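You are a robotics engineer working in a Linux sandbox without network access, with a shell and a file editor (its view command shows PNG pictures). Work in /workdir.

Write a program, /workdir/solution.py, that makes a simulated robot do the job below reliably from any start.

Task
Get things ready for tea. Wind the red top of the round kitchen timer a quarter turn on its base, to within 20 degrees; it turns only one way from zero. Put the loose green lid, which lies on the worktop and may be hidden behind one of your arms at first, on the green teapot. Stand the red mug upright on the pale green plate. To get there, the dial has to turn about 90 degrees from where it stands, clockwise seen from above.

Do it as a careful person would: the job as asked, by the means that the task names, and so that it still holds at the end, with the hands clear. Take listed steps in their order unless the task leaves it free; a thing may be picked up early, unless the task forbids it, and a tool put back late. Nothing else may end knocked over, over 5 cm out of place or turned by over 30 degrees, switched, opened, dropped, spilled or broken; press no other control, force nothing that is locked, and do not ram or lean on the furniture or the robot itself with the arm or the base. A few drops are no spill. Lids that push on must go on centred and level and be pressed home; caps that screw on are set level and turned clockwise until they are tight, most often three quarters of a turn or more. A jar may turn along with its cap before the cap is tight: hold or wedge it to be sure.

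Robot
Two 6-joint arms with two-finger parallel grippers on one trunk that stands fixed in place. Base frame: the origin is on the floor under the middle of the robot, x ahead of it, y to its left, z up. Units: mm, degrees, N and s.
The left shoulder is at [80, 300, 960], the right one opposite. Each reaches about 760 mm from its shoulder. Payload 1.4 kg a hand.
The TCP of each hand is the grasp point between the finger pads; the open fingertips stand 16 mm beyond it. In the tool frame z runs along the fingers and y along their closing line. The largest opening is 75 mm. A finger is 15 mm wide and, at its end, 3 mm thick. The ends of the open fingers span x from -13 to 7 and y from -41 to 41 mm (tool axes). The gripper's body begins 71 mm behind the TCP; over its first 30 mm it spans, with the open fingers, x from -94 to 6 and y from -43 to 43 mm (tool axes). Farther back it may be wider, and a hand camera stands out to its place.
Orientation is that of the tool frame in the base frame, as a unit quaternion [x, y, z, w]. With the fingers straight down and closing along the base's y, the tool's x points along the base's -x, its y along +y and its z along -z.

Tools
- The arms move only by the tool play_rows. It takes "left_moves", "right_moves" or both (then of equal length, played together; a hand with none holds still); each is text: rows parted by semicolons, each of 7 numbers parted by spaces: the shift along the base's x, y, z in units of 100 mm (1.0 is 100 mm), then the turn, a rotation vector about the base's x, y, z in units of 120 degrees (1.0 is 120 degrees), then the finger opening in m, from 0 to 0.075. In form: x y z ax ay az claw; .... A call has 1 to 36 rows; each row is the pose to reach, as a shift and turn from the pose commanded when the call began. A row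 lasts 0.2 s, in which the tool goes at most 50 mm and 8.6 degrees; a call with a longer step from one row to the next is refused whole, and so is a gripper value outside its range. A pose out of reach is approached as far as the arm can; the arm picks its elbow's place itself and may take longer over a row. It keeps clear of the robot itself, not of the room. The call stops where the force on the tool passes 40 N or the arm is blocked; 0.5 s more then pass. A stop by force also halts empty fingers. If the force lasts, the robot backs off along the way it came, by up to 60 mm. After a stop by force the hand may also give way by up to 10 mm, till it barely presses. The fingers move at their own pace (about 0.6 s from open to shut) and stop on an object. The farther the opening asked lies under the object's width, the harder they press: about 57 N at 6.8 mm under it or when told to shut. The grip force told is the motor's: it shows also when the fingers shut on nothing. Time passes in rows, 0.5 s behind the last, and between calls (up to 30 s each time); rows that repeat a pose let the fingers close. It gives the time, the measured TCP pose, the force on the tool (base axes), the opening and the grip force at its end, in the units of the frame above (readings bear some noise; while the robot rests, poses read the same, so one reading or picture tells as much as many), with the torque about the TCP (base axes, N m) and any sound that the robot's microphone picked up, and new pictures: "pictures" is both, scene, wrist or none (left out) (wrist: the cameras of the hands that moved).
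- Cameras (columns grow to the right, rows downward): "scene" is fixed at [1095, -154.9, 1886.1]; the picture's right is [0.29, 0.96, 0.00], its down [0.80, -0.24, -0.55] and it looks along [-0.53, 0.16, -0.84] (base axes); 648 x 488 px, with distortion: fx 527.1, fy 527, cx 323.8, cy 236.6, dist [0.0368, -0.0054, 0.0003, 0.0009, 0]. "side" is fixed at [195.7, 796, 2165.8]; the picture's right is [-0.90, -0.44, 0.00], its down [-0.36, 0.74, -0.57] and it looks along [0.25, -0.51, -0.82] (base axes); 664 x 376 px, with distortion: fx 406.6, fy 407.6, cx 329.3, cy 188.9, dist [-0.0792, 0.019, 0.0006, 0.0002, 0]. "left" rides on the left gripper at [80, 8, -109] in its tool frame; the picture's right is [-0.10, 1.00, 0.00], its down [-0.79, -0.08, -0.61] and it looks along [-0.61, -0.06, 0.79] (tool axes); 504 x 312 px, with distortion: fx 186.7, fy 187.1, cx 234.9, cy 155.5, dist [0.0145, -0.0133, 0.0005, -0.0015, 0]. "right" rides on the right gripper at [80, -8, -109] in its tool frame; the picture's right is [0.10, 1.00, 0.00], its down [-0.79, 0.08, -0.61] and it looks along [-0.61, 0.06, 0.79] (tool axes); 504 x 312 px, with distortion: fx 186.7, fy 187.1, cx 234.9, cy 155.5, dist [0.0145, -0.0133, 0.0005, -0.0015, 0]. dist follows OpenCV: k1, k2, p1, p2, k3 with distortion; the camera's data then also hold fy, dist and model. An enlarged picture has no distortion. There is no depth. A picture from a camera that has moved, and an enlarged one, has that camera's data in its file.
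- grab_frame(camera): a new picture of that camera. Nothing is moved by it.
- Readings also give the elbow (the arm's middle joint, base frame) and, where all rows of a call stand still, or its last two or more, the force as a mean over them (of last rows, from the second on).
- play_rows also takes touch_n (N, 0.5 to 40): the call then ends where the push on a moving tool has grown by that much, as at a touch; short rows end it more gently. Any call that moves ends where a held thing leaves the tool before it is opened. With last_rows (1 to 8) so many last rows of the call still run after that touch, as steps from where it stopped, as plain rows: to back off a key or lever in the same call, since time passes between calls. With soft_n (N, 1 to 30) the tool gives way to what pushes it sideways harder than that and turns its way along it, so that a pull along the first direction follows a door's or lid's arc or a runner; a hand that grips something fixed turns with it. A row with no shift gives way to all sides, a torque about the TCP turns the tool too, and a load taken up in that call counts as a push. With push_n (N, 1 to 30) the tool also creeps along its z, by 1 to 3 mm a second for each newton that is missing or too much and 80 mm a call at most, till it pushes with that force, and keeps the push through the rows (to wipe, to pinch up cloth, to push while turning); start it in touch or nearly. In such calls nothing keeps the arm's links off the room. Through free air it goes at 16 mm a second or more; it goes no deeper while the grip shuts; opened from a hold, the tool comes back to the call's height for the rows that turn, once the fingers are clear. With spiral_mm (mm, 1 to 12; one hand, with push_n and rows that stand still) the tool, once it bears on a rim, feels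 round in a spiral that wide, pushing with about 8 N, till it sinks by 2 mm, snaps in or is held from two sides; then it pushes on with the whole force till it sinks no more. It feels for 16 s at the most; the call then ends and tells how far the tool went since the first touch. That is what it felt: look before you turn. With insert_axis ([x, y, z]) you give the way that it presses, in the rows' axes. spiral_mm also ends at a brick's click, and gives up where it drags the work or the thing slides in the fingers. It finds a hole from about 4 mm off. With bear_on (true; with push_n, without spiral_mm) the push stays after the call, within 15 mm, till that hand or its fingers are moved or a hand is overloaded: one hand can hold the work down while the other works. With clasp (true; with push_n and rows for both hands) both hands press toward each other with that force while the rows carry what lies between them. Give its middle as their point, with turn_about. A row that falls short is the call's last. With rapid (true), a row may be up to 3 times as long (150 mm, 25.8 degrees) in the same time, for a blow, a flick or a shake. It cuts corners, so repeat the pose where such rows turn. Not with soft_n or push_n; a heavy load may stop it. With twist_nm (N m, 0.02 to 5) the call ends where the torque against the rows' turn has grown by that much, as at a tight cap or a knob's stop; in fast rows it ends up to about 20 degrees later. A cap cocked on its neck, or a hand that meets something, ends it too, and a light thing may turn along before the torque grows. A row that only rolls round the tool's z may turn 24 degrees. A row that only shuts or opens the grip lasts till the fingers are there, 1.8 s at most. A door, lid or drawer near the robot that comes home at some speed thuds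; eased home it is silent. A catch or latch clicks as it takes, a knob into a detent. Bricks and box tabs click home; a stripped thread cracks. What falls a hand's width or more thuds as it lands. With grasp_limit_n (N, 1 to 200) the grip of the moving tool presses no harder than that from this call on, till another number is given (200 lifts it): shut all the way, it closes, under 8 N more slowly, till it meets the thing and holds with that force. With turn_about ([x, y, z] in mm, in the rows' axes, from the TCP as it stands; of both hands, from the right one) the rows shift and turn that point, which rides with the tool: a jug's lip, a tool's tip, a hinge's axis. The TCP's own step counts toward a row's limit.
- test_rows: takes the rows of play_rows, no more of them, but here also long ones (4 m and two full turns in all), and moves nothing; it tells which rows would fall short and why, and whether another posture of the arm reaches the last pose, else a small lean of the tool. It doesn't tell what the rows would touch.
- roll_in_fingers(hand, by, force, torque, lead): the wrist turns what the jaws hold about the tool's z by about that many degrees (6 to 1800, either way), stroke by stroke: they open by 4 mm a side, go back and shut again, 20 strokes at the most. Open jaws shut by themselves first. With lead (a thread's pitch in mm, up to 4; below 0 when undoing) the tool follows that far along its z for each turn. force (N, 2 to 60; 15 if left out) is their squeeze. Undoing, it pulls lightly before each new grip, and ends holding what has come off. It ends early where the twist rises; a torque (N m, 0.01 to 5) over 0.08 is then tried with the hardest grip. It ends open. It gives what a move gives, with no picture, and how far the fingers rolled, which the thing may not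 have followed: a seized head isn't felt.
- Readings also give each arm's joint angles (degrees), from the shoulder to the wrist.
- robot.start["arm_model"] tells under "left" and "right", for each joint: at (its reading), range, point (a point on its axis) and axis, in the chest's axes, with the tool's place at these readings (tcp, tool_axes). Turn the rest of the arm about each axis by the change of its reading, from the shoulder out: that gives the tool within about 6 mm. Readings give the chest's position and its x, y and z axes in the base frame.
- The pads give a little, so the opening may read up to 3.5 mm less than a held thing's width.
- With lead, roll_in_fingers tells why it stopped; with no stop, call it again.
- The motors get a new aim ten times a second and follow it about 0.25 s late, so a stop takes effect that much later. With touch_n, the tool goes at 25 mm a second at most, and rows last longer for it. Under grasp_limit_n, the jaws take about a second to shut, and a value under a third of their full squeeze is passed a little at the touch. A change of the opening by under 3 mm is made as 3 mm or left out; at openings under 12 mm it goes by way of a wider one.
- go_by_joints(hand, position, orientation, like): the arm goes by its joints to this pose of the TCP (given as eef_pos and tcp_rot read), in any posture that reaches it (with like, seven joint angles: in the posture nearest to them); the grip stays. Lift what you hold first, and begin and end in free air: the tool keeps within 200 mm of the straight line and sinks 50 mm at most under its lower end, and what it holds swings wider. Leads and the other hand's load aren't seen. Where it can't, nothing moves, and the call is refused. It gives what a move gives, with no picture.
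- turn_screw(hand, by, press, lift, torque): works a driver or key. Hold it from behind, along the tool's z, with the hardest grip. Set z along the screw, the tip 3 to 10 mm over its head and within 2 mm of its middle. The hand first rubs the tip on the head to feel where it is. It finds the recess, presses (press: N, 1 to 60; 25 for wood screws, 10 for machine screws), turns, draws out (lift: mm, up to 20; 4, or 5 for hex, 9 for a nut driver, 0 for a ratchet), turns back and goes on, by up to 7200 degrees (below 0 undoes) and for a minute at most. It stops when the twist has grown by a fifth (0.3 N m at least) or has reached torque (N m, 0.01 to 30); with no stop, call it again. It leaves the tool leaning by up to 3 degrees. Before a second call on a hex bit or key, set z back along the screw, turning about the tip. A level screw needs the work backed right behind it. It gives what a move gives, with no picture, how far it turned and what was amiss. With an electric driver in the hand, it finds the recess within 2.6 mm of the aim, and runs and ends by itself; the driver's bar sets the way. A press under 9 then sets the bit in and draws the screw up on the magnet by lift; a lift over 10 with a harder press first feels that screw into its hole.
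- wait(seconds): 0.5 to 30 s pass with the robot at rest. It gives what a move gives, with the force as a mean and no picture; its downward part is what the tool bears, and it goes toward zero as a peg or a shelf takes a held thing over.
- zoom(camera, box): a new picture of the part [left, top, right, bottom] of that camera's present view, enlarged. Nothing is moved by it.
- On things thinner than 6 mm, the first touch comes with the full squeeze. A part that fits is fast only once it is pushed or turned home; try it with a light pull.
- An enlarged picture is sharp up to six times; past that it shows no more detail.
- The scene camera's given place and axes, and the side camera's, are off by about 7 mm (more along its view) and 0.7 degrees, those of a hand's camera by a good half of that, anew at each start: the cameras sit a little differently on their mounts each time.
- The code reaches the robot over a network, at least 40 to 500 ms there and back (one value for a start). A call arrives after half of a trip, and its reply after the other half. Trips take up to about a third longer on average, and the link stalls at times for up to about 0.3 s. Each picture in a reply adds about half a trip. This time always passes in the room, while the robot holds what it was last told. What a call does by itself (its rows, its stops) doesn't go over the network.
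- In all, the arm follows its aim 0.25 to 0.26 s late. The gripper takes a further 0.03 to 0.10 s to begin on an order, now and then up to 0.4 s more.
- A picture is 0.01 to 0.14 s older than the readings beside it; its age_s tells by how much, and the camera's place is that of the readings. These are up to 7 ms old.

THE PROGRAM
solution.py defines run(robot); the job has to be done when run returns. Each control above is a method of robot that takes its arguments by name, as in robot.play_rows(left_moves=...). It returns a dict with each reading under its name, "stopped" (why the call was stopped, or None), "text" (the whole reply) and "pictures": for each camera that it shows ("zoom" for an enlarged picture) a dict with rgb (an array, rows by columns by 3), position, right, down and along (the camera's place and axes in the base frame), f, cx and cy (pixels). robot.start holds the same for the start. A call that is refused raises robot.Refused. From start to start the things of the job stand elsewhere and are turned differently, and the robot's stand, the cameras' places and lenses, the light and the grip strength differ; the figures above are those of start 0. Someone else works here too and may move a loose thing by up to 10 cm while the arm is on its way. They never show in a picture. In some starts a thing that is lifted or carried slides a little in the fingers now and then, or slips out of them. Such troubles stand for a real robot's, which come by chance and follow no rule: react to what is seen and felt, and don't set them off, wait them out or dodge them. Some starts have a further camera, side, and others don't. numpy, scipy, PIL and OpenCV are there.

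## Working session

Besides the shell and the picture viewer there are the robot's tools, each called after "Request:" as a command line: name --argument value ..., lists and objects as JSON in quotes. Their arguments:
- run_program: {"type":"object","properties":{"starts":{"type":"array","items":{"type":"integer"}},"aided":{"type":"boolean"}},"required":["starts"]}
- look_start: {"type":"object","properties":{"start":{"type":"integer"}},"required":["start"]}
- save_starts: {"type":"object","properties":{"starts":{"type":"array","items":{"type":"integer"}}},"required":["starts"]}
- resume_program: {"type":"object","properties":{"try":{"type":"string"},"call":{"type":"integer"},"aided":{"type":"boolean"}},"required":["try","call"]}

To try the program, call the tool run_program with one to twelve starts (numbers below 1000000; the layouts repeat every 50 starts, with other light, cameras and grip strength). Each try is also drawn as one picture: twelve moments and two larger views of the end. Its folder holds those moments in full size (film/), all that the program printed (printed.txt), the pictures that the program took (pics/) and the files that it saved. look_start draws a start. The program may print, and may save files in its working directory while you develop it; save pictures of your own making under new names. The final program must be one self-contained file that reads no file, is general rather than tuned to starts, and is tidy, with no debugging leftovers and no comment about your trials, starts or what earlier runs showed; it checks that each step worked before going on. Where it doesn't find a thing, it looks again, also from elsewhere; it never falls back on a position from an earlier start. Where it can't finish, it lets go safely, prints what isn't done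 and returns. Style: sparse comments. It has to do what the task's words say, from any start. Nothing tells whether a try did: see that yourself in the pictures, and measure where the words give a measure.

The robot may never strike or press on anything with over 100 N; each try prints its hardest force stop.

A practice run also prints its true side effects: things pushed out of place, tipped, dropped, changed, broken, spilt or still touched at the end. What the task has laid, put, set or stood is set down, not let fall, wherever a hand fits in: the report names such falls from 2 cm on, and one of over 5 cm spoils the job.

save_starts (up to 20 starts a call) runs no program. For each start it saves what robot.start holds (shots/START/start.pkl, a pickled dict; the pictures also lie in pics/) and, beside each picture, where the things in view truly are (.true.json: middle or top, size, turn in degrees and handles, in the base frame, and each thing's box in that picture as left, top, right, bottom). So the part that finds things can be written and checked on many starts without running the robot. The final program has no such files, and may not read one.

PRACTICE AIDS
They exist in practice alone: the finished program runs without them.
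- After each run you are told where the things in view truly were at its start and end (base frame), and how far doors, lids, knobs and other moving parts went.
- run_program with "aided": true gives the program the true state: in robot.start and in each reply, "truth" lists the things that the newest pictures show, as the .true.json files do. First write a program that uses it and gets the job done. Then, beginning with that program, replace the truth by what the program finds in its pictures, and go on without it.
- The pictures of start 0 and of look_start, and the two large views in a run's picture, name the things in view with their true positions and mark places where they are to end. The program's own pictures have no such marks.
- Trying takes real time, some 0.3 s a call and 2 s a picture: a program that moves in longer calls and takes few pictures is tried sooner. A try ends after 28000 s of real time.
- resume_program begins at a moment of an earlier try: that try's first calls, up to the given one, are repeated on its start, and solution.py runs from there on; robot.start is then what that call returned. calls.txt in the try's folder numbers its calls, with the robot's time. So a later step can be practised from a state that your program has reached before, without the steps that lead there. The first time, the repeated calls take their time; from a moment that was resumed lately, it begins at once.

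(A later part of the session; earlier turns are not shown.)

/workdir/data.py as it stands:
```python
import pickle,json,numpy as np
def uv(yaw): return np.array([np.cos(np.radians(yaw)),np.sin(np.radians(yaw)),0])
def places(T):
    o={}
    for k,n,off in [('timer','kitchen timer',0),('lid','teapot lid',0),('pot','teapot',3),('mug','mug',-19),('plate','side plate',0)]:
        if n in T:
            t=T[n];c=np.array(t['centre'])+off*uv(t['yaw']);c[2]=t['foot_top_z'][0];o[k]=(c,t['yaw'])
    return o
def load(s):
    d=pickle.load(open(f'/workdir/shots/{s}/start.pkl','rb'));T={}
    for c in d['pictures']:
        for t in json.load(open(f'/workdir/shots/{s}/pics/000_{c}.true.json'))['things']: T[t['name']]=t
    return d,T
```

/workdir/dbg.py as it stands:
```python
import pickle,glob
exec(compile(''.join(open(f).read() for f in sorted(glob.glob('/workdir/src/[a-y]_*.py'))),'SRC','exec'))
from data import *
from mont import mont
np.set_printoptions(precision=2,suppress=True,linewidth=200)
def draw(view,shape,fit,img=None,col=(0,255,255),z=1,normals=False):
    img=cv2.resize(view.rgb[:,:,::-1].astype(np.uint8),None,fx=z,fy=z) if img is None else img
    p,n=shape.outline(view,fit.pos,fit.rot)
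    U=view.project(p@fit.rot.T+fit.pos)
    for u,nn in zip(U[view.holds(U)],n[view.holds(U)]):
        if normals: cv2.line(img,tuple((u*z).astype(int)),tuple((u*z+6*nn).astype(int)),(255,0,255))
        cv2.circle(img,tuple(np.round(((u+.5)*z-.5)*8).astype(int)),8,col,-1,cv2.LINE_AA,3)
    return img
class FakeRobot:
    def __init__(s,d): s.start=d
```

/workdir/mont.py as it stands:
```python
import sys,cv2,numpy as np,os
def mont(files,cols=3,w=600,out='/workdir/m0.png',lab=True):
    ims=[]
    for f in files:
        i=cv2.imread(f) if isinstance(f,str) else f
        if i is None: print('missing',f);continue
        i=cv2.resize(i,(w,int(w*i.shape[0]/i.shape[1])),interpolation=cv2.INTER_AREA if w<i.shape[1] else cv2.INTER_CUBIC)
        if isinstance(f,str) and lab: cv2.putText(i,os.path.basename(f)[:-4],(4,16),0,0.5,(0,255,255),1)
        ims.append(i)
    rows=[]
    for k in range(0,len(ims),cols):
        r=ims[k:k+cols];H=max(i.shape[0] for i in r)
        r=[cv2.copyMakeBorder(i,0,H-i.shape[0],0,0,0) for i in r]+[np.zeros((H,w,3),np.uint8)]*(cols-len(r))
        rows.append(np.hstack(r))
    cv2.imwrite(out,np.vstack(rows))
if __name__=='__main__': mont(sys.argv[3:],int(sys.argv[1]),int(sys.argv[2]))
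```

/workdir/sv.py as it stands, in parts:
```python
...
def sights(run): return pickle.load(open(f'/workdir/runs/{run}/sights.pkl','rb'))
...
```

```bash
cd /workdir && cat src/f_job.py; cat dev_shim.py
```

```text
RUN_DOWN = 0.103  # degrees a second
WIND_TO, WOUND_ENOUGH, STILL_WOUND = 99.0, 90.0, 76.0
SEARCHED = (380.0, -640.0), (800.0, 680.0)


class Dial:
    """How far the timer is wound, by the numbers on its top and the red mark on its base."""

    def __init__(self):
        self.zero, self.wound, self.stroke, self.clock = np.zeros(360), 0.0, 0.0, None

    def now(self, clock):
        return max(self.wound - RUN_DOWN * (clock - self.clock), 0.0) if self.clock else 0.0

    def read(self, sights, clock):
        """Take in views with their fits. Since the last ones, the top may have turned by up to one stroke."""
        def widened(evidence):
            return gaussian_filter1d(maximum_filter1d(evidence, 5, mode="wrap"), 1.5, mode="wrap")

        numbers = sum(widened(np.maximum(read_dial(*sight), 0.0) ** 2) for sight in sights)
        mark = np.max([read_mark(*sight) for sight in sights], 0)
        if not self.wound + self.stroke:
            self.zero += numbers + widened(0.5 * (mark > 0.25))
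        else:
            turns = np.arange(int(self.now(clock) - self.wound) - 5, int(self.stroke) + 8)
            turned = max(turns, key=lambda t: (np.roll(self.zero, -t) + numbers).max())
            self.zero = np.roll(self.zero, -turned) + numbers
            slips = np.arange(-8, max(turned, 0) + 10)
            shown = mark[(self.zero.argmax() + int(self.wound) + turned - slips) % 360]
            self.wound = max(self.wound + turned - (slips[shown.argmax()] if shown.max() > 0.25 else 0), 0.0)
        self.stroke, self.clock = 0.0, clock


class Job:
    def __init__(self, robot):
        self.robot, self.scene, self.dial = robot, Camera(robot, "scene"), Dial()
        self.arms = [Arm(robot, side) for side in ("left", "right")]
        self.things, self.held, self.working = {}, None, None

    def clock(self):
        return max(arm.clock for arm in self.arms)

    # Finding and measuring

    def confirm(self, camera, name, place):
        """The thing, if an enlarged picture shows it standing near this place."""
        shape = SHAPES[name]
        view = camera.close_up(shape.points + place, 60 if len(shape.handle) else 30)
        fit = locate(view, shape, place, UPRIGHT, (15, 0, 15), 0.01 if camera is self.scene else 4)
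        if fit.support < shape.enough or fit.score < 0.3 or abs(fit.pos[2] - WORKTOP) > 60:
            return None
        ray = fit.pos + shape.middle - view.eye
        thing = Thing(np.r_[(fit.pos + ray * (WORKTOP - fit.pos[2]) / ray[2])[:2], WORKTOP])
        if len(shape.handle):
            thing.handle += read_handle(view, shape, fit)
        return thing

    def survey(self, camera):
        """Look for the things that are missing, and follow those that have moved. Tells whether any has."""
        view, moved = camera.whole(), False
        for name, shape in SHAPES.items():
            old = self.things.get(name)
            if self.held and self.held.name == name or old and (camera is not self.scene or not old.on_worktop):
                continue
            for place, score in likely_places(view, shape, *((old.seen[:2] - 125, old.seen[:2] + 125) if old else SEARCHED)):
                if old and (flat(place - old.seen) < 12 + shape.radius / 20 or score < 0.35):
                    break
                thing = self.confirm(camera, name, place)
                if thing and old and flat(thing.pos - old.seen) < 10:
                    break
                if thing:
                    self.things[name], moved = thing, moved or bool(old)
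                    break
        return moved

    def find(self, *names):
        """Make sure that these things are known: if need be the hands' cameras search the worktop."""
        for arm, yaw in itertools.product(self.arms[::1 if "mug" in names else -1], (0.0, 40.0, -40.0)):
            if all(name in self.things for name in names):
                return
            if self.held:
                break
            self.use(arm)
            self.travel(arm, arm.reach(arm.points[0] * [1, 1, 0] + 370 * heading(yaw) + 1110 * UP, hand_rot(yaw, 28))[0][0])
            self.survey(self.scene)
            self.survey(arm.camera)
        for name in names:
            if name not in self.things:
                raise Trouble(f"the {name} can't be found")

    def sight(self, arm, shape, pos, rot=UPRIGHT, window=(36, 27, 36), tilt=4.0):
        """An enlarged view of a thing from the hand, and its fit there or None."""
        view = arm.camera.close_up(shape.points @ rot.T + pos, min(window[0], 26) if window[0] < 60 else 200)
        if self.held and shape is not CARGO[self.held.name].lifted:
            view.hide(placed(*self.held.pose(), CARGO[self.held.name].lifted.points)[0], 3.0)
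        fit = locate(view, shape, pos, rot, window, tilt)
        return view, fit if fit.support >= shape.enough and fit.score > 0.25 else None

    def look(self, arm, name):
        """Measure a thing from the hand, and bring the arm's pose into line with it."""
        thing, shape = self.things[name], SHAPES[name]
        view, fit = self.sight(arm, shape, thing.pos)
        if fit is None:
            view, fit = self.sight(arm, shape, thing.pos, window=(120, 20, 120))
        if fit is None:
            del self.things[name]
            raise Trouble(f"the {name} isn't where it was")
        yaw = thing.yaw
        if name == "mug":
            thing.handle += read_handle(view, shape, fit)
        if name == "pot":
            below = fit.pos + fit.rot @ POT_MOUTH.middle - POT_MOUTH.middle
            mouth = fit_outline(view, POT_MOUTH, below, UPRIGHT, [8, 8, 8, 1.5, 1.5])
            shape, fit = (POT_MOUTH, mouth) if mouth.support > POT_MOUTH.enough else (shape, fit)
        off = arm.learn(fit.pos + fit.rot @ shape.middle, fit.rot[:, 2], thing.pos + shape.middle)
        if off is not None:
            thing.pos = thing.pos + off
        if off is not None or abs(wrap(thing.yaw - yaw)) > 25:
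            raise Moved(f"the {name} keeps moving")
        return view, fit

    def check_hold(self):
        """Measure how the thing sits in the fingers."""
        held, cargo = self.held, CARGO[self.held.name]
        if not held.gripped():
            raise Trouble(f"the {held.name} has left the fingers")
        fit = self.sight(held.arm, cargo.lifted, *held.pose(), window=(9, 12, 12), tilt=8.0)[1]
        if fit:
            held.set(fit.pos, fit.rot)

    # Moving

    def bulk(self, arm):
        """Points on the hand and on what it holds."""
        points = hand_points(arm.opening)
        return np.vstack([points, CARGO[self.held.name].bulk @ self.held.rot.T + self.held.pos]) if self.held else points

    def travel(self, arm, goal):
        room, step = (24.0, 26.0) if self.held else (40.0, 42.0)
        arm.play(plan_route(arm, goal, self.bulk(arm), obstacles(self.things), room, step))

    def park(self, arm):
        self.travel(arm, arm.reach(np.array([300.0, arm.points[0][1], 1115.0]), hand_rot(0, 55))[0][0])

    def use(self, arm):
        """Only one arm at a time is over the worktop."""
        if self.working not in (None, arm):
            self.park(self.working)
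        self.working = arm

    def home_in(self, arm, name, pos, rot, above):
        """Bring the open fingers down around a thing, by way of a roomy pose. Returns the views of it on the way."""
        self.use(arm)
        self.travel(arm, plan_vantage(arm, self.things, name, pos + above * UP, rot))
        if self.survey(self.scene):
            raise Moved("things keep moving")
        sights = [self.look(arm, name)]
        arm.go(pos + above * UP, rot)
        sights.append(self.look(arm, name))
        if flat(arm.pose()[0] - pos) > 3:
            arm.settle(pos + above * UP, rot)
            sights.append(self.look(arm, name))
        arm.settle(pos, rot, step=10.0)
        self.look(arm, name)
        if np.linalg.norm(arm.pose()[0] - pos) > 3:
            arm.settle(pos, rot)
        return sights

    def withdraw(self):
        """Take the working hand up from where it is, and let go unless it still carries something."""
        arm = self.working
        if self.held and not self.held.gripped():
            self.held, arm.load = None, 0.0
        if not self.held and not arm.opening:
            arm.grip(OPEN if arm.width > 30 else 44.0)
        pos, rot = arm.pose()
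        if clearance(pos, rot, self.bulk(arm), obstacles(self.things))[0] < 20:
            arm.rise(40.0)

    # The steps

    def wind_timer(self):
        for _ in range(10):
            wound = self.dial.now(self.clock())
            if wound >= WOUND_ENOUGH:
                return
            self.find("timer")
            arm, pitch, yaw, size = plan_stroke(self.arms, self.things, WIND_TO - wound)
            pos = self.things["timer"].pos + grip_offset("timer", yaw, pitch)
            if arm.opening != OPEN:
                arm.grip(OPEN)
            self.dial.read(self.home_in(arm, "timer", pos, hand_rot(yaw, pitch), 34.0) + self.dial_from_afar(), self.clock())
            size = min(size, WIND_TO - self.dial.wound)
            if size > 3:
                self.stroke(arm, yaw, pitch, size)
            arm.rise(36.0)
            self.dial.read([self.look(arm, "timer")] + self.dial_from_afar(), self.clock())
        raise Trouble("the dial doesn't follow the fingers")

    def dial_from_afar(self):
        shape, place = SHAPES["timer"], self.things["timer"].seen
        view = self.scene.close_up(np.vstack([shape.points, ring(31, 0)]) + place, 14)
        fit = locate(view, shape, place, UPRIGHT, (15, 0, 15), 0.01)
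        return [(view, fit)] if fit.support > 0.5 else []

    def stroke(self, arm, yaw, pitch, size):
        """Turn the dial clockwise, bearing down on it so that the base stays."""
        arm.grip(0.0, grasp_limit_n=20)
        if not 54 < arm.width < 66:
            raise Trouble("the fingers missed the dial")
        share = np.r_[np.zeros(6), ease(size / 2.5)[:, 0], np.ones(5)]
        press = np.r_[np.linspace(0, 1, 7)[1:], np.ones(len(share) - 10), np.linspace(1, 0, 5)[1:]]
        pos, rot = arm.pose()
        path, margin = arm.solve(pos, turn(np.outer(share, -size * UP)) @ rot, arm.q)
        if margin.min() < 0:
            raise Trouble("the stroke is out of reach")
        self.dial.stroke = size
        arm.play(path, arm.give(path, 10.0 * press, -0.05 * press))
        arm.grip(OPEN)

    def take(self, name):
        cargo, thing = CARGO[name], self.things[name]
        arm, pitch, yaw, side = plan_take(self.arms, self.things, name)
        arm.grip(cargo.opening)
        self.home_in(arm, name, thing.pos + grip_offset(name, yaw, pitch, side), hand_rot(yaw, pitch), cargo.above)
        arm.grip(0.0, grasp_limit_n=cargo.squeeze)
        if not cargo.widths[0] < arm.width < cargo.widths[1]:
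            raise Trouble(f"the fingers missed the {name}")
        self.held, arm.load = Held(name, arm, self.things.pop(name).pos), cargo.weight
        arm.rise(30.0, step=10.0)
        self.check_hold()

    def put(self, seat, base=None):
        """Set what is held on a seat, which may be that of another thing, let go and rise."""
        held, arm, cargo = self.held, self.held.arm, CARGO[self.held.name]

        def over(height):
            yaw, tip = plan_put(arm, self.things, held.name, held.grasp(), seat)
            return put_pose(seat + height * UP, yaw, tip, held.grasp())

        self.travel(arm, arm.reach(*over(OVER_SEAT + 3))[0][0])
        if self.survey(self.scene):
            raise Moved("things keep moving")
        for k in range(6 if base else 0):
            self.check_hold()
            self.look(arm, base)
            if k and flat(held.pose()[0] - seat) < cargo.play / 4:
                break
            arm.settle(*over(OVER_SEAT - 3), step=15.0)
        for depth in (10.0, 20.0):
            arm.go(*over(-depth), step=6.0)
            if held.pose()[0][2] < seat[2] + 4:
                break
        else:
            self.check_hold()
            if held.pose()[0][2] > seat[2] + 4 + 0.7 * tilt_of(held.pose()[1]):
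                raise Trouble(f"the {held.name} doesn't come down on its place")
        arm.load = 0.0
        arm.go(*arm.pose())
        arm.grip(cargo.opening)
        self.things[held.name], self.held = Thing(seat), None
        arm.rise(cargo.above)

    def move_onto(self, name):
        cargo = CARGO[name]
        if not self.held:
            self.find(name, cargo.base)
            self.take(name)
        self.find(cargo.base)
        seat = seat_of(name, self.things)
        self.put(seat, cargo.base)
        fit = self.sight(self.working, SHAPES[name], seat, window=(24, 15, 24), tilt=6.0)[1]
        if not fit or flat(fit.pos - seat) > cargo.play + 2 or abs(fit.pos[2] - seat[2]) > 5 or tilt_of(fit.rot) > 6:
            raise Trouble(f"the {name} doesn't sit right on the {cargo.base}")

    def put_back(self):
        if self.held:
            self.put(self.held.origin)

    def prepare(self):
        """Lift both hands clear of the worktop and out of the scene camera's way."""
        for arm in self.arms:
            pos, rot = arm.pose()
            arm.go(np.array([pos[0] - 30, pos[1], max(pos[2] + 10, WORKTOP + 100)]), turn(-15 * rot[:, 1]) @ rot)
            arm.take_up(arm.reach(np.array([300.0, arm.points[0][1], 1115.0]), hand_rot(0, 55))[0][0])
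            arm.camera.calibrate()
        self.survey(self.scene)

    def attempt(self, step, *args):
        """Try a step till it is done. Returns None, or what is wrong."""
        wrong, failures = None, 0.0
        while failures < 4:
            try:
                if wrong:
                    self.recover(wrong)
                return step(*args)
            except (Trouble, self.robot.Refused) as trouble:
                wrong, failures = trouble, failures + (0.4 if isinstance(trouble, Moved) else 1)
        return wrong

    def recover(self, trouble):
        if self.working:
            self.withdraw()
            if not isinstance(trouble, Moved) and not self.held:
                self.park(self.working)
        if not isinstance(trouble, Moved):
            self.survey(self.scene)


class Held:
    """A thing in a hand's fingers, with its pose in the tool frame."""

    def __init__(self, name, arm, origin):
        self.name, self.arm, self.origin = name, arm, origin
        self.set(origin, UPRIGHT)

    def set(self, pos, rot):
        tool_pos, tool_rot = self.arm.pose()
        self.pos, self.rot = (pos - tool_pos) @ tool_rot, tool_rot.T @ rot

    def pose(self):
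        tool_pos, tool_rot = self.arm.pose()
        return tool_pos + tool_rot @ self.pos, tool_rot @ self.rot

    def grasp(self):
        return self.pos, self.rot[:, 2]

    def gripped(self):
        low, high = CARGO[self.name].widths
        return low < self.arm.width < high


def run(robot):
    job = Job(robot)
    job.prepare()
    for words, *step in [("the timer is not wound", job.wind_timer), ("the lid is not on the teapot", job.move_onto, "lid"),
                         ("the mug is not on the plate", job.move_onto, "mug")]:
        wrong = job.attempt(*step)
        if wrong:
            print(f"Not done: {words}: {wrong}")
            job.attempt(job.put_back)
    job.attempt(job.use, None)


import pickle, time, traceback
np.set_printoptions(precision=1, suppress=True, linewidth=200)
OUT = open('trace.txt', 'w'); SIGHTS = []; MOVES = []
def say(*a): print(*a, file=OUT, flush=True)
class Logged:
    def __init__(s, robot):
        s.r = robot; s.start = robot.start; s.Refused = robot.Refused; s.n = 0; s.last = robot.start; s.pic = None
        s.T = {t['name']: t for t in robot.start.get('truth', [])}; s.fresh = set()
    def __getattr__(s, name):
        def call(**k):
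            r = getattr(s.r, name)(**k); s.n += 1
            if 'clock' in r: s.last = r
            for p in r.get('pictures', {}).values(): s.pic = p
            for t in r.get('truth', []):
                o = s.T.get(t['name'])
                if o and t['name'] in NAMES.values() and np.linalg.norm(np.subtract(o['centre'], t['centre'])) > 1.5 and not (JOB[0].held and NAMES[JOB[0].held.name] == t['name']):
                    say('      TRUTH moved', t['name'], o['centre'], t['centre'], t.get('yaw'), t.get('tilt'))
                s.T[t['name']] = t
            extra = {a: b for a, b in r.items() if 'sound' in a or 'hear' in a or 'microphone' in a}
            if extra or r.get('stopped'): say('      !!', s.n, name, r.get('stopped'), extra)
            return r
        return call
NAMES = {'timer': 'kitchen timer', 'lid': 'teapot lid', 'pot': 'teapot', 'mug': 'mug', 'plate': 'side plate'}
JOB = []; LAST = [0]
def truth(name):
    t = JOB[0].robot.T.get(NAMES[name])
    if not t: return np.full(3, np.nan)
    c = np.array(t['centre']) + {'pot': 3, 'mug': -19}.get(name, 0) * heading(t['yaw']); c[2] -= t['size'][2] / 2
    return c
def tr(name):
    t = JOB[0].robot.T.get(NAMES[name], {}); return f"{truth(name)} yaw {t.get('yaw')} tilt {t.get('tilt')}"
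def hook(cls, name):
    def deco(f):
        old = getattr(cls, name) if not isinstance(cls, dict) else cls[name]
        new = lambda *a, **k: f(old, *a, **k)
        if isinstance(cls, dict): cls[name] = new
        else: setattr(cls, name, new)
    return deco
def stamp(): return '%3d %5.1f' % (JOB[0].robot.n, JOB[0].robot.last['clock'])
@hook(Job, '__init__')
def _(old, s, r): JOB.append(s); old(s, r)
@hook(Arm, 'play')
def _(old, s, path, lead=0.0, wiggle=False):
    q0, p0 = s.q, s.pose()[0]; old(s, path, lead, wiggle); p = s.forward(path[-1])[0][0]
    MOVES.append((s.side, q0, path, s.aim.copy(), s.q.copy(), s.load, wiggle))
    say(stamp(), '  play', s.side[0], len(path), 'by', p - p0, 'err', s.pose()[0] - p, 'q', s.q.round(), 'F', np.array(JOB[0].robot.last[s.side + '_force']), 'W' if wiggle else '', '%.1f' % s.load if s.load else '')
@hook(Arm, 'grip')
def _(old, s, o, **k): old(s, o, **k); say(stamp(), '  grip', o, '->', s.width, JOB[0].robot.last[s.side + '_finger_force'])
@hook(HandCamera, 'calibrate')
def _(old, s): ok = old(s); say(stamp(), 'mount', s.name, ok, s.mount); return ok
@hook(globals(), 'locate')
def _(old, view, shape, pos, rot, window, tilt):
    fit = old(view, shape, pos, rot, window, tilt); J = JOB[0]; name = next((k for k, v in SHAPES.items() if v is shape), 'lifted' if shape is LIFTED_LID else 'fingers')
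    SIGHTS.append(dict(n=J.robot.n, name=name, rgb=view.rgb.astype(np.uint8), eye=view.eye, axes=view.axes, f=view.f, centre=view.centre, dist=view.dist, clear=view.clear,
                       args=(pos, rot, window, tilt), fit=(fit.pos, fit.rot, fit.support, fit.score), T=dict(J.robot.T), held=J.held and J.held.name,
                       arm=J.working and (J.working.side, J.working.pose(), J.working.q, J.working.width)))
    say(stamp(), '  see', name, 'far' if tilt < .1 else 'wrist', 'off', fit.pos - pos, 'tilt', turn_of(fit.rot @ rot.T)[:2], 'sup %.2f score %.2f' % (fit.support, fit.score), 'WIDE' if window[0] > 60 else '')
    return fit
@hook(Job, 'confirm')
def _(old, s, camera, name, place):
    t = old(s, camera, name, place)
    say(stamp(), 'confirm', camera.name, name, place, t and (t.pos - truth(name), t.yaw, round(t.handle.max(), 2)), '| true', tr(name)); return t
@hook(Job, 'check_hold')
def _(old, s):
    old(s); h = s.held; b = CARGO[h.name].base
    if b in s.things: say(stamp(), '  hold', h.pos, 'tilt %.1f' % tilt_of(h.pose()[1]), 'to seat', h.pose()[0] - seat_of(h.name, s.things), '| true', truth(h.name) - truth(b) - CARGO[h.name].seat * UP, s.robot.T.get(NAMES[h.name], {}).get('tilt'))
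@hook(Job, 'look')
def _(old, s, arm, name):
    r = old(s, arm, name); h = s.held
    if h: say(stamp(), '  look: to seat', h.pose()[0] - seat_of(h.name, s.things), '| true', truth(h.name) - truth(name) - CARGO[h.name].seat * UP, s.robot.T.get(NAMES[h.name], {}).get('tilt'), 'sup %.2f' % r[1].support)
    return r
@hook(Dial, 'read')
def _(old, s, sights, clock):
    old(s, sights, clock); T = JOB[0].robot.T
    say(stamp(), 'DIAL', s.wound, 'zero', s.zero.argmax(), 'marks', np.array([read_mark(*x).max() for x in sights]), '| true', T.get('dial', {}).get('now'), 'base', T.get('kitchen timer', {}).get('yaw'))
for _n in ('plan_stroke', 'plan_take', 'plan_put'):
    @hook(globals(), _n)
    def _(old, *a):
        r = old(*a); t = old.__name__, [getattr(v, 'side', None) or round(float(v), 1) for v in r]
        if LAST[0] != t: say(stamp(), *t); LAST[0] = t
        return r
@hook(Job, 'recover')
def _(old, s, t): say(stamp(), 'RECOVER', type(t).__name__, t); print('recover', t); old(s, t)
_run = run
def run(robot):
    r = Logged(robot)
    try: _run(r)
    except Exception: say(traceback.format_exc()); raise
    finally:
        say(stamp(), 'END', *[k + ' ' + tr(k) for k in NAMES], r.T.get('dial', {}).get('now'))
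        pickle.dump(SIGHTS, open('sights.pkl', 'wb')); pickle.dump(MOVES, open('moves.pkl', 'wb'))
```

```bash
cd /workdir && cat runs/017_start0/trace.txt | cut -c1-220; cat sv.py; ls runs/017_start0 | head -30; ls runs/017_start0/pics | head
```

```text
  1   2.1   play l 7 by [-30.   -0.  110.5] err [-0.6  0.6 -0.5] q [-0.  3. 96. 66. 90. -0.] F [ 0.2 -0.5 -2.4]  
  3   3.5   see fingers far off [ 3.4 -0.1 -0.2] tilt [ 0. -0.] sup 1.00 score 0.97 
  3   3.5 mount left True [ 1.7  0.1 -2.9]
  4   5.8   play r 7 by [-30.   -0.  115.7] err [ 0.8 -0.3  1.9] q [ 0.  4. 95. 67. 90. -0.] F [ 1.   0.4 -1.5]  
  6   7.2   see fingers far off [ 7.4 -2.2  4.5] tilt [0. 0.] sup 1.00 score 0.89 
  6   7.2 mount right True [ 7.9  2.2 -3.5]
  8   7.2   see pot far off [ 2.2  3.8 -6.9] tilt [-0. -0.] sup 0.65 score 0.82 
  8   7.2 confirm scene pot [ 594.  -158.4  900. ] (array([1.1, 9.3, 0.5]), np.float64(165.0), np.float64(0.51)) | true [ 598.9 -163.9  899.5] yaw -17.0 tilt 0
  9   7.2   see mug far off [ 3.6  1.7 -1.6] tilt [ 0. -0.] sup 0.79 score 0.70 
  9   7.2 confirm scene mug [665. 250. 900.] (array([-0.1,  3. ,  0.5]), np.float64(265.0), np.float64(0.39)) | true [669.3 248.  899.5] yaw -91.0 tilt 0
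 10   7.2   see plate far off [ -4.9   3.7 -12. ] tilt [-0. -0.] sup 1.00 score 1.00 
 10   7.2 confirm scene plate [624.4 448.9 900. ] (array([1.3, 2.1, 0. ]), np.float64(0.0), np.float64(0.0)) | true [624. 443. 900.] yaw -79.0 tilt 0
 11   7.2   see lid far off [-1.5 -0.9 -7.6] tilt [ 0. -0.] sup 0.98 score 0.99 
 11   7.2 confirm scene lid [ 660. -375.  900.] (array([-1.1, 11.8,  0. ]), np.float64(0.0), np.float64(0.0)) | true [ 663. -386.  900.] yaw -42.0 tilt 0
 12   7.2   see timer far off [-1.8  2.9 -2.4] tilt [-0. -0.] sup 1.00 score 1.00 
 12   7.2 confirm scene timer [575.  80. 900.] (array([1.5, 6.3, 0. ]), np.float64(0.0), np.float64(0.0)) | true [573.  76. 900.] yaw -14.0 tilt 0
 12   7.2 plan_stroke ['left', 46.0, 27.1, 49.5]
 13  14.5   play l 14 by [ 248.1 -231.6  -99.4] err [1.5 1.3 8.3] q [ 33.  56.  17.  79. 128.  50.] F [-0.9  2.   0. ]  
 15  14.5   see timer wrist off [-14.8  13.6 -20.2] tilt [4.6 4.9] sup 1.00 score 1.00 
 16  17.0   play l 5 by [ 21.2  15.5 -59.7] err [ 1.3 -2.6 -8.9] q [ 31.  57.  31.  68. 127.  45.] F [-8.7  5.7 -3.6]  
 17  17.0   see timer wrist off [20.7  2.   9.4] tilt [-1.8  3.7] sup 0.71 score 0.87 
 17  17.0 RECOVER Moved the timer keeps moving
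 18  19.3   play l 5 by [-14.9   6.4  39.9] err [-2.5  2.3  8.8] q [ 31.  57.  18.  80. 127.  45.] F [ 3.8 -1.2  0.3]  
 18  19.3 plan_stroke ['left', 46.0, 18.4, 49.5]
 19  21.1   play l 4 by [ 12.  -11.8  -9.8] err [0.8 0.9 6.2] q [ 30.  49.  37.  63. 123.  35.] F [-9.8  6.3 -4.6]  
 21  21.1   see timer wrist off [ -9.8 -11.   25.4] tilt [-1.6 -1.8] sup 1.00 score 0.99 
 22  23.2   play l 3 by [ 15.3   0.3 -11.9] err [-0.6 -0.3 -2. ] q [ 29.  50.  38.  59. 122.  34.] F [-0.4 -0.1  1.2]  
 23  23.2   see timer wrist off [-6.3  3.8 -9.7] tilt [0.6 1.3] sup 1.00 score 0.97 
 24  26.7   play l 2 by [-3.8  3.1 -7.3] err [-0.4 -0.6 -1.4] q [ 29.  48.  43.  56. 121.  33.] F [ 9.5 -5.5  2.4] W 
 25  26.7   see timer wrist off [-0.8  0.1 -0.4] tilt [0.1 0.4] sup 0.97 score 0.87 
 26  30.7   play l 5 by [  0.1   0.6 -33. ] err [-0.3 -0.5 -1.9] q [ 29.  46.  55.  46. 121.  33.] F [-2.4  1.1 -1.1] W 
 27  30.7   see timer wrist off [ 0.5 -0.7 -0.4] tilt [0.1 0. ] sup 0.86 score 0.73 
 28  30.7   see timer far off [-1.3  1.1 -1.9] tilt [-0. -0.] sup 0.74 score 0.89 
 28  30.7 DIAL 0.0 zero 257 marks [ 0. -0.  0.  0.] | true 0.0 base -14.0
 29  33.3   grip 0.0 -> 61.2 16.5
 30  40.6   play l 33 by [-0.  0. -0.] err [-0.9 -0.7 -0.7] q [ 21.  36.  74.  27.  82. -10.] F [ 1.1 -0.5 -0.5]  
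 31  41.5   grip 75.0 -> 75.0 0.1
 32  43.1   play l 4 by [-0.  0. 36.] err [-1.2  0.  -7.8] q [ 21.  36.  67.  34.  82. -10.] F [-3.3  0.4 -3.4]  
 33  43.1   see timer wrist off [-1.5 -1.5 -0.6] tilt [-0.7  0.6] sup 0.96 score 0.90 
 34  43.1   see timer far off [-1.3  1.6 -2.7] tilt [-0. -0.] sup 0.97 score 0.98 
 34  43.1 DIAL 49.0 zero 208 marks [0. 0.] | true 46.5 base -15.0
 34  43.1 plan_stroke ['left', 46.0, 23.4, 50.0]
 35  48.1   play l 17 by [-25.6 -12.6  36.9] err [ 0.4  0.6 -3.3] q [ 33.  51.  30.  71. 125.  42.] F [ 4.8 -3.8  2.1]  
 37  48.1   see timer wrist off [-0.7 -0.2  1.3] tilt [0.3 0.5] sup 0.99 score 1.00 
 38  50.4   play l 4 by [ 26.9  10.8 -25.4] err [ 2.2 -1.   3.2] q [ 30.  56.  26.  68. 125.  40.] F [ 2.5 -1.9  2.6]  
 39  50.4   see timer wrist off [2.  1.7 0.5] tilt [0.1 0.3] sup 1.00 score 0.94 
 40  54.5   play l 6 by [  0.1   2.6 -36.6] err [-0.9 -0.6  0.4] q [ 30.  50.  46.  54. 124.  39.] F [-0.2  0.6  0. ] W 
 41  54.5   see timer wrist off [-1.6 -0.4 -1. ] tilt [ 0.2 -0.1] sup 0.89 score 0.74 
 42  54.5   see timer far off [-0.8  1.6 -1.5] tilt [-0. -0.] sup 0.69 score 0.75 
 42  54.5 DIAL 46.0 zero 210 marks [0.6 0.7 0. ] | true 45.3 base -15.0
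 43  57.2   grip 0.0 -> 61.0 16.1
 44  64.4   play l 33 by [-0.  0. -0.] err [-0.5 -0.4 -1.2] q [22. 37. 72. 28. 86. -6.] F [-5.   1.6  0.6]  
 45  65.5   grip 75.0 -> 75.0 0.0
 46  67.0   play l 4 by [-0.  0. 36.] err [ 0.3  0.4 -1.1] q [22. 37. 63. 37. 86. -6.] F [-5.1  2.6 -2.2]  
 47  67.0   see timer wrist off [-0.8 -0.3 -0.8] tilt [-0.5  0.4] sup 1.00 score 0.98 
 48  67.0   see timer far off [-1.2  1.9 -2.7] tilt [-0. -0.] sup 1.00 score 0.98 
 48  67.0 DIAL 94.0 zero 162 marks [0. 0.] | true 92.8 base -16.0
 48  67.0 plan_take ['right', 44.0, -7.0, 0.0]
 49  69.0   grip 44.0 -> 43.9 0.0
 50  73.3   play l 17 by [-299.8  214.2  125.3] err [ 2.1  0.5 -0.5] q [  1. -41. 113.  55.  90.  -3.] F [-0.8 -0.3 -0.7]  
 51  76.8   play r 13 by [ 328.5  -69.6 -124.7] err [-1.2  2.6  3. ] q [-7. 38. 58. 39. 90.  0.] F [-1.8  1.1 -0.5]  
 53  76.8   see lid wrist off [ -0.7 -12.8 -11.9] tilt [-1.1  1.7] sup 0.89 score 0.90 
      TRUTH moved teapot lid [663.0, -386.0, 920.0] [596.0, -388.0, 920.0] -38.0 0
 54  79.0   play r 4 by [ 33.  -17.6 -34.4] err [-2.9 -0.1 -0.8] q [-8. 50. 45. 42. 90. -2.] F [-8.   1.  -1.9]  
      TRUTH moved teapot lid [596.0, -388.0, 920.0] [590.0, -388.0, 920.0] -38.0 0
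 55  79.0   see lid wrist off [-68.5   0.2   2.4] tilt [0.3 1.7] sup 0.67 score 0.73 
 55  79.0 RECOVER Moved the lid keeps moving
 55  79.0 plan_take ['right', 44.0, -7.9, 0.0]
      TRUTH moved teapot lid [590.0, -388.0, 920.0] [584.0, -388.0, 920.0] -38.0 0
 56  80.6   grip 44.0 -> 43.9 0.1
 57  83.1   play r 8 by [-94.5   4.5  20.8] err [ 0.5 -0.  -1.1] q [-9. 24. 83. 30. 90. -2.] F [ 4.7  0.2 -0.1]  
 59  83.1   see lid far off [-1.9 -3.2 -7. ] tilt [ 0. -0.] sup 0.96 score 1.00 
 59  83.1 confirm scene lid [ 581.9 -374.2  900. ] (array([-0.2, 12.2,  0. ]), np.float64(0.0), np.float64(0.0)) | true [ 584. -388.  900.] yaw -38.0 tilt 0
 59  83.1 RECOVER Moved things keep moving
 59  83.1 plan_take ['right', 44.0, -8.2, 0.0]
 60  85.0   grip 44.0 -> 43.9 0.0
 61  87.2   play r 7 by [-10.8  -1.4   1.1] err [-1.4  0.9  0.5] q [-9. 21. 87. 29. 90. -2.] F [-0.5  0.6 -1. ]  
 63  87.2   see lid wrist off [-1.2  0.  -1.5] tilt [-0.2  0.9] sup 0.83 score 0.90 
 64  89.7   play r 4 by [ 30.7  -5.  -21.8] err [ 0.8  0.5 -1.1] q [-9. 29. 80. 28. 90. -2.] F [-7.3  1.3 -2. ]  
 65  89.7   see lid wrist off [1.1 1.5 1.7] tilt [-0.3  0.2] sup 0.83 score 0.87 
 66  93.8   play r 5 by [  0.4   1.1 -29.3] err [-0.9  0.6 -1.7] q [-9. 30. 85. 22. 90. -2.] F [ 2.4 -0.1  0.3] W 
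 67  93.8   see lid wrist off [1.5 0.1 0. ] tilt [-0.   0.8] sup 0.65 score 0.77 
 68  97.3   play r 2 by [ 2.7 -0.5  1.8] err [-0.1 -0.2 -0.5] q [-9. 31. 85. 23. 90. -2.] F [ 1.8 -0.8 -0.1] W 
 69  99.2   grip 0.0 -> 19.1 27.9
 70 100.9   play r 5 by [-0.  0. 30.] err [-0.2 -0.6 -2.5] q [-9. 30. 79. 28. 90. -2.] F [-2.9  0.6 -4.2]  0.8
 71 100.9   see lifted wrist off [-0.6  0.3  1.4] tilt [0.1 1. ] sup 0.78 score 0.80 
 71 100.9   hold [28.2  0.5 28.7] tilt 1.2 to seat [ -17.3 -221.5  -80.1] | true [ -14.9 -224.1  -80.5] 0
 71 100.9 plan_put [15.1, 0.0]
 72 106.6   play r 22 by [ 16.6 221.2 108.1] err [ 1.1 -1.2 11.1] q [14. 49. 20. 66. 90. -2.] F [ 0.4 -0.2  0.7]  0.8
 74 106.6   see lifted wrist off [-0.5 -0.4 -0.9] tilt [ 0.1 -0.2] sup 0.74 score 0.55 
 74 106.6   hold [29.2  0.2 28.9] tilt 1.5 to seat [ 1.4 -1.3 38.2] | true [ 6.1 -2.1 36.5] 2
 75 106.6   see pot wrist off [-5.8  2.2  0.9] tilt [0.3 0.5] sup 0.75 score 0.82 
 75 106.6   look: to seat [ 6.4 -2.8 37.1] | true [ 6.1 -3.1 35.5] 2 sup 0.99
 76 111.3   play r 3 by [ -5.2   3.1 -15.1] err [0.5 0.4 0.5] q [14. 44. 32. 61. 90. -2.] F [ 0.3 -0.1 -1. ] W 0.8
 77 111.3   see lifted wrist off [-0.9 -0.3  0. ] tilt [-0.1  0.3] sup 0.71 score 0.71 
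 77 111.3   hold [29.8  0.2 28.2] tilt 0.2 to seat [-0.4  0.2 22.6] | true [ 0.1  0.9 22.5] 1
 78 111.3   see pot wrist off [-1.  -0.7  0.1] tilt [0.1 0.5] sup 0.69 score 0.77 
 78 111.3   look: to seat [-0.3  1.2 22.6] | true [ 0.1  0.9 22.5] 1 sup 0.95
 79 114.4   play r 7 by [  0.2  -1.2 -32.6] err [ 0.9  0.6 10.8] q [14. 38. 49. 48. 90. -2.] F [8.7 2.2 6.5]  0.8
 80 115.5   play r 2 by [0. 0. 0.] err [ 0.   0.3 -0.2] q [14. 38. 49. 48. 90. -2.] F [-1.  -1.1 -1.3]  
 81 116.6   grip 44.0 -> 43.9 0.1
 82 118.2   play r 4 by [-0. -0. 32.] err [-0.5  0.1  5.3] q [14. 44. 30. 61. 90. -2.] F [-3.7  0.2 -0.6]  
 83 118.2   see lid wrist off [ 1.8  2.1 -0.1] tilt [ 0.4 -0.2] sup 0.69 score 0.41 
 83 118.2 plan_take ['left', 45.0, 10.4, 1.0]
 84 121.6   grip 44.0 -> 43.9 0.0
 85 125.3   play r 15 by [-300.8 -146.5   27. ] err [1.6 0.1 1.7] q [ -3. -38. 113.  52.  88.  -3.] F [1.8 0.9 1.1]  
 86 128.6   play l 12 by [292.3 -27.4 -68.5] err [-1.   1.   3.5] q [ 5. 39. 42. 65. 98.  9.] F [ 3.8 -0.1  3.3]  
 88 128.6   see mug wrist off [18.9  2.4  1.7] tilt [-0.2 -0.6] sup 0.89 score 0.90 
 88 128.6 RECOVER Trouble a pose is out of reach
 89 132.3   play l 11 by [-274.6   29.8   67.4] err [-1.2  0.9 -0.3] q [ -4. -38. 112.  54.  86.  -5.] F [ 0.1  0.  -0.3]  
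 90 132.3 plan_take ['left', 48.0, 10.4, 1.0]
 91 133.8   grip 44.0 -> 43.9 0.1
 92 136.9   play l 11 by [279.6 -30.3 -88.1] err [-0.5 -0.1 -1.3] q [  6.  24.  76.  35. 100.   7.] F [-2.1  0.  -0.8]  
 94 136.9   see mug wrist off [ 1.8  0.5 -2.6] tilt [ 0.1 -0.1] sup 0.94 score 0.89 
 95 139.5   play l 6 by [90.7 16.7 -1.2] err [-2.4  0.1 -7.9] q [ 3. 59. 17. 60. 99.  6.] F [-0.5  0.5  0.3]  
 96 139.5   see mug wrist off [-16.3   4.  -29.1] tilt [-0.2 -2.5] sup 0.50 score 0.85 
 97 143.2   play l 3 by [-14.5   3.7 -20.7] err [-0.6 -0.2  2.8] q [ 3. 43. 52. 40. 98.  5.] F [-6.2  0.  -1.7] W 
 98 146.3   play l 2 by [ 0.6  0.2 -2.8] err [-0.2 -0.  -3.5] q [ 3. 44. 51. 40. 98.  5.] F [ 5.3 -0.4  1.3] W 
 99 149.4   play l 2 by [0.2 0.  3.5] err [-0.4 -0.5 -3.3] q [ 3. 44. 50. 41. 98.  5.] F [ 6.3 -0.6  1. ] W 
100 149.4   see mug wrist off [20.5 -2.4 31. ] tilt [-0.2 -1.7] sup 0.90 score 0.86 
101 153.3   play l 4 by [17.7 -1.5 -9.2] err [-0.2 -0.9 -1.3] q [ 3. 46. 52. 35. 98.  5.] F [-3.   1.2 -0.8] W 
102 153.3   see mug wrist off [ 1.  -1.1  0.9] tilt [-0.2 -0.2] sup 0.88 score 0.88 
      TRUTH moved mug [669.0, 229.0, 947.0] [665.0, 229.0, 948.0] -95.0 1
103 155.4   grip 0.0 -> 8.3 42.7
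104 157.1   play l 5 by [-0.  0. 30.] err [-0.3  0.1 -2.3] q [ 3. 48. 41. 44. 98.  5.] F [ 0.4  0.  -3. ]  3.0
105 157.1   see mug wrist off [-2.3  1.3 -0.2] tilt [0.8 0.2] sup 0.94 score 0.88 
105 157.1   hold [ 66.5 -31.5  52.6] tilt 1.2 to seat [  40.9 -192.3   18.4] | true [  40.7 -194.1   16.5] 1
105 157.1 plan_put [14.4, 0.0]
106 161.3   play l 16 by [-44.8 193.7   9. ] err [-1.6  1.   2.3] q [-19.  43.  48.  41.  85.  -6.] F [-10.   -3.1  -7.2]  3.0
108 161.3   see mug wrist off [-0.1 -0.4  0.4] tilt [0.2 0.4] sup 0.97 score 0.87 
108 161.3   hold [ 66.3 -31.9  52.1] tilt 0.9 to seat [-2.   1.3 30.5] | true [ 4.   8.  29.5] 1
109 161.3   see plate wrist off [-4.6 -6.9  0.4] tilt [-1.1  2.1] sup 0.49 score 0.53 
110 161.3   see plate wrist off [-4.2 -6.7  0.1] tilt [-1.4  2. ] sup 0.46 score 0.54 WIDE
110 161.3 RECOVER Trouble the plate isn't where it was
112 161.3   see plate far off [-4.2  2.6 -9.8] tilt [-0. -0.] sup 0.76 score 0.82 
112 161.3 confirm scene plate [624.4 448.9 900. ] (array([1. , 2.4, 0. ]), np.float64(0.0), np.float64(0.0)) | true [624. 443. 900.] yaw -79.0 tilt 0
113 166.1   play l 7 by [ 0.6  0.  -2.9] err [-0.1  0.6  3.5] q [-19.  42.  49.  40.  85.  -6.] F [8.9 2.8 1. ]  3.0
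115 166.1   see mug wrist off [-0.2  0.3 -0.3] tilt [-0.  0.] sup 0.98 score 0.88 
115 166.1   hold [ 66.5 -31.5  52.2] tilt 0.9 to seat [-0.3  2.2 30.7] | true [ 5.   9.  29.5] 2
116 166.1   see plate wrist off [-4.  -7.1  0.1] tilt [-1.3  2.1] sup 0.48 score 0.53 
117 166.1   see plate wrist off [-3.7 -6.9 -0.1] tilt [-1.6  1.8] sup 0.47 score 0.51 WIDE
117 166.1 RECOVER Trouble the plate isn't where it was
119 166.1   see plate far off [-4.2  2.6 -9.7] tilt [-0. -0.] sup 0.75 score 0.82 
119 166.1 confirm scene plate [624.4 448.9 900. ] (array([1. , 2.5, 0. ]), np.float64(0.0), np.float64(0.0)) | true [624. 443. 900.] yaw -79.0 tilt 0
120 170.9   play l 7 by [ 0.3 -0.9 -3.2] err [-1.2  1.   2.7] q [-19.  42.  49.  40.  85.  -6.] F [ 4.9  2.7 -0.7]  3.0
122 170.9   see mug wrist off [ 0.3 -0.1 -0.1] tilt [ 0.1 -0. ] sup 0.96 score 0.88 
122 170.9   hold [ 66.4 -31.7  52.5] tilt 0.9 to seat [-1.4  2.1 30.1] | true [ 4.  10.  28.5] 2
123 170.9   see plate wrist off [-3.9 -7.5  0.2] tilt [-1.2  2. ] sup 0.47 score 0.51 
124 170.9   see plate wrist off [-3.5 -7.2 -0.1] tilt [-1.6  1.7] sup 0.44 score 0.54 WIDE
124 170.9 plan_put [-4.6, 0.0]
125 175.6   play l 11 by [  56.5 -195.6  -11.6] err [-0.5  0.6 -2.6] q [ 1. 50. 39. 43. 86. -5.] F [-6.6 -0.2 -4.7]  3.0
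127 175.6   see plate far off [-4.3  2.2 -9.8] tilt [-0. -0.] sup 0.75 score 0.79 
127 175.6 confirm scene plate [624.4 448.9 900. ] (array([0.9, 2. , 0. ]), np.float64(0.0), np.float64(0.0)) | true [624. 443. 900.] yaw -79.0 tilt 0
128 178.7   play l 8 by [  0.6  -0.6 -35.4] err [ 3.3  1.6 12.5] q [ 0. 47. 51. 32. 85. -5.] F [ 2.9 -0.9 -0.2]  3.0
129 179.8   play l 2 by [0. 0. 0.] err [-0.4  0.7 -0.5] q [ 0. 47. 51. 32. 86. -5.] F [ 4.8 -0.5  2.6]  
130 180.9   grip 44.0 -> 44.2 0.0
131 182.8   play l 5 by [-0. -0. 42.] err [-0.5  0.6 -0.4] q [ 0. 51. 35. 44. 85. -5.] F [-13.2  -0.7  -4.5]  
132 186.7   play l 16 by [-378.2   12.9   88.5] err [ 0.2 -0.2  2.3] q [ -4. -38. 110.  53.  85.  -6.] F [-0.4 -1.1 -0.5]  
132 186.7 END timer [573.  77. 900.] yaw -16.0 tilt 0 lid [ 601. -162. 1009.] yaw -15.0 tilt 0 pot [ 598.9 -163.9  899.5] yaw -17.0 tilt 0 mug [674.9 250.1 899.5] yaw -108.0 tilt 0 plate [624. 443. 900.] yaw -79.0 tilt 0
from dbg import *
import sys
def sights(run): return pickle.load(open(f'/workdir/runs/{run}/sights.pkl','rb'))
def sview(s):
    v=View(dict(rgb=s['rgb'],position=s['eye'],right=s['axes'][0],down=s['axes'][1],along=s['axes'][2],f=s['f'][0],fy=s['f'][1],cx=s['centre'][0],cy=s['centre'][1],dist=s['dist']));v.clear=s['clear'].copy();return v
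def pic(s,fit=None,label=''):
    v=sview(s);sh=SHAPES.get(s['name']) or (LIFTED_LID if s['name']=='lifted' else Fingers());im=s['rgb'][:,:,::-1].copy()
    c,_=cv2.findContours(1-v.clear,cv2.RETR_LIST,cv2.CHAIN_APPROX_NONE);cv2.drawContours(im,c,-1,(255,128,0),1)
    fit=fit or Fit(*s['fit'][:3]);im=draw(v,sh,fit,im)
    if s['arm'] and s['args'][3]>.1: im=im[::-1,::-1].copy()
    cv2.putText(im,'%s %d %s %.2f'%(label,s['n'],s['name'],fit.support),(4,16),0,.5,(0,255,255),1);return im
if __name__=='__main__':
    N=[int(a) for a in sys.argv[2:]];mont([pic(s) for s in sights(sys.argv[1]) if s['n'] in N],4,490)
calls.txt
film
film.png
moves.pkl
pics
printed.txt
sights.pkl
solution.py
trace.txt
000_left.json
000_left.png
000_right.json
000_right.png
000_scene.json
000_scene.png
000_side.json
000_side.png
003_zoom.json
003_zoom.png
```

```bash
cd /workdir && cat dbg.py; cat > t21.py <<'E'
from sv import *
np.set_printoptions(precision=1,suppress=True,linewidth=200)
import json
for s in sights(sys.argv[1]):
    if s['arm'] and s['args'][3]>.1:
        side,(p,r),q,w=s['arm']
        j=json.load(open(f"runs/{sys.argv[1]}/pics/{s['n']:03d}_zoom.json"))
        print(s['n'],s['name'],side[0],'q3 %.0f'%q[2],'eye',(s['eye']-p)@r,'ax',(s['axes'][2]@r*57.3),'off',s['fit'][0]-s['args'][0],'%.2f'%s['fit'][2],j.get('age_s'))
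E
python t21.py 017_start0; cat runs/017_start0/pics/096_zoom.json; sed -n 10,30p runs/017_start0/calls.txt | cut -c1-200
```

```text
import pickle,glob
exec(compile(''.join(open(f).read() for f in sorted(glob.glob('/workdir/src/[a-y]_*.py'))),'SRC','exec'))
from data import *
from mont import mont
np.set_printoptions(precision=2,suppress=True,linewidth=200)
def draw(view,shape,fit,img=None,col=(0,255,255),z=1,normals=False):
    img=cv2.resize(view.rgb[:,:,::-1].astype(np.uint8),None,fx=z,fy=z) if img is None else img
    p,n=shape.outline(view,fit.pos,fit.rot)
    U=view.project(p@fit.rot.T+fit.pos)
    for u,nn in zip(U[view.holds(U)],n[view.holds(U)]):
        if normals: cv2.line(img,tuple((u*z).astype(int)),tuple((u*z+6*nn).astype(int)),(255,0,255))
        cv2.circle(img,tuple(np.round(((u+.5)*z-.5)*8).astype(int)),8,col,-1,cv2.LINE_AA,3)
    return img
class FakeRobot:
    def __init__(s,d): s.start=d
10 9.2 s zoom
11 9.9 s zoom
12 10.5 s zoom
13 14.5 s play_rows
14 14.7 s grab_frame
15 15.1 s zoom
16 17.0 s play_rows
17 17.2 s zoom
18 19.3 s play_rows
19 21.1 s play_rows
20 21.2 s grab_frame
21 21.6 s zoom
22 23.2 s play_rows
23 23.3 s zoom
24 26.7 s play_rows
25 26.9 s zoom
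26 30.7 s play_rows
27 30.9 s zoom
28 31.2 s zoom
29 33.3 s play_rows
30 40.6 s play_rowsTraceback (most recent call last):
  File "/workdir/t21.py", line 7, in <module>
    j=json.load(open(f"runs/{sys.argv[1]}/pics/{s['n']:03d}_zoom.json"))
                ~~~~^^^^^^^^^^^^^^^^^^^^^^^^^^^^^^^^^^^^^^^^^^^^^^^^^^^
FileNotFoundError: [Errno 2] No such file or directory: 'runs/017_start0/pics/015_zoom.json'
cat: runs/017_start0/pics/096_zoom.json: No such file or directory
```

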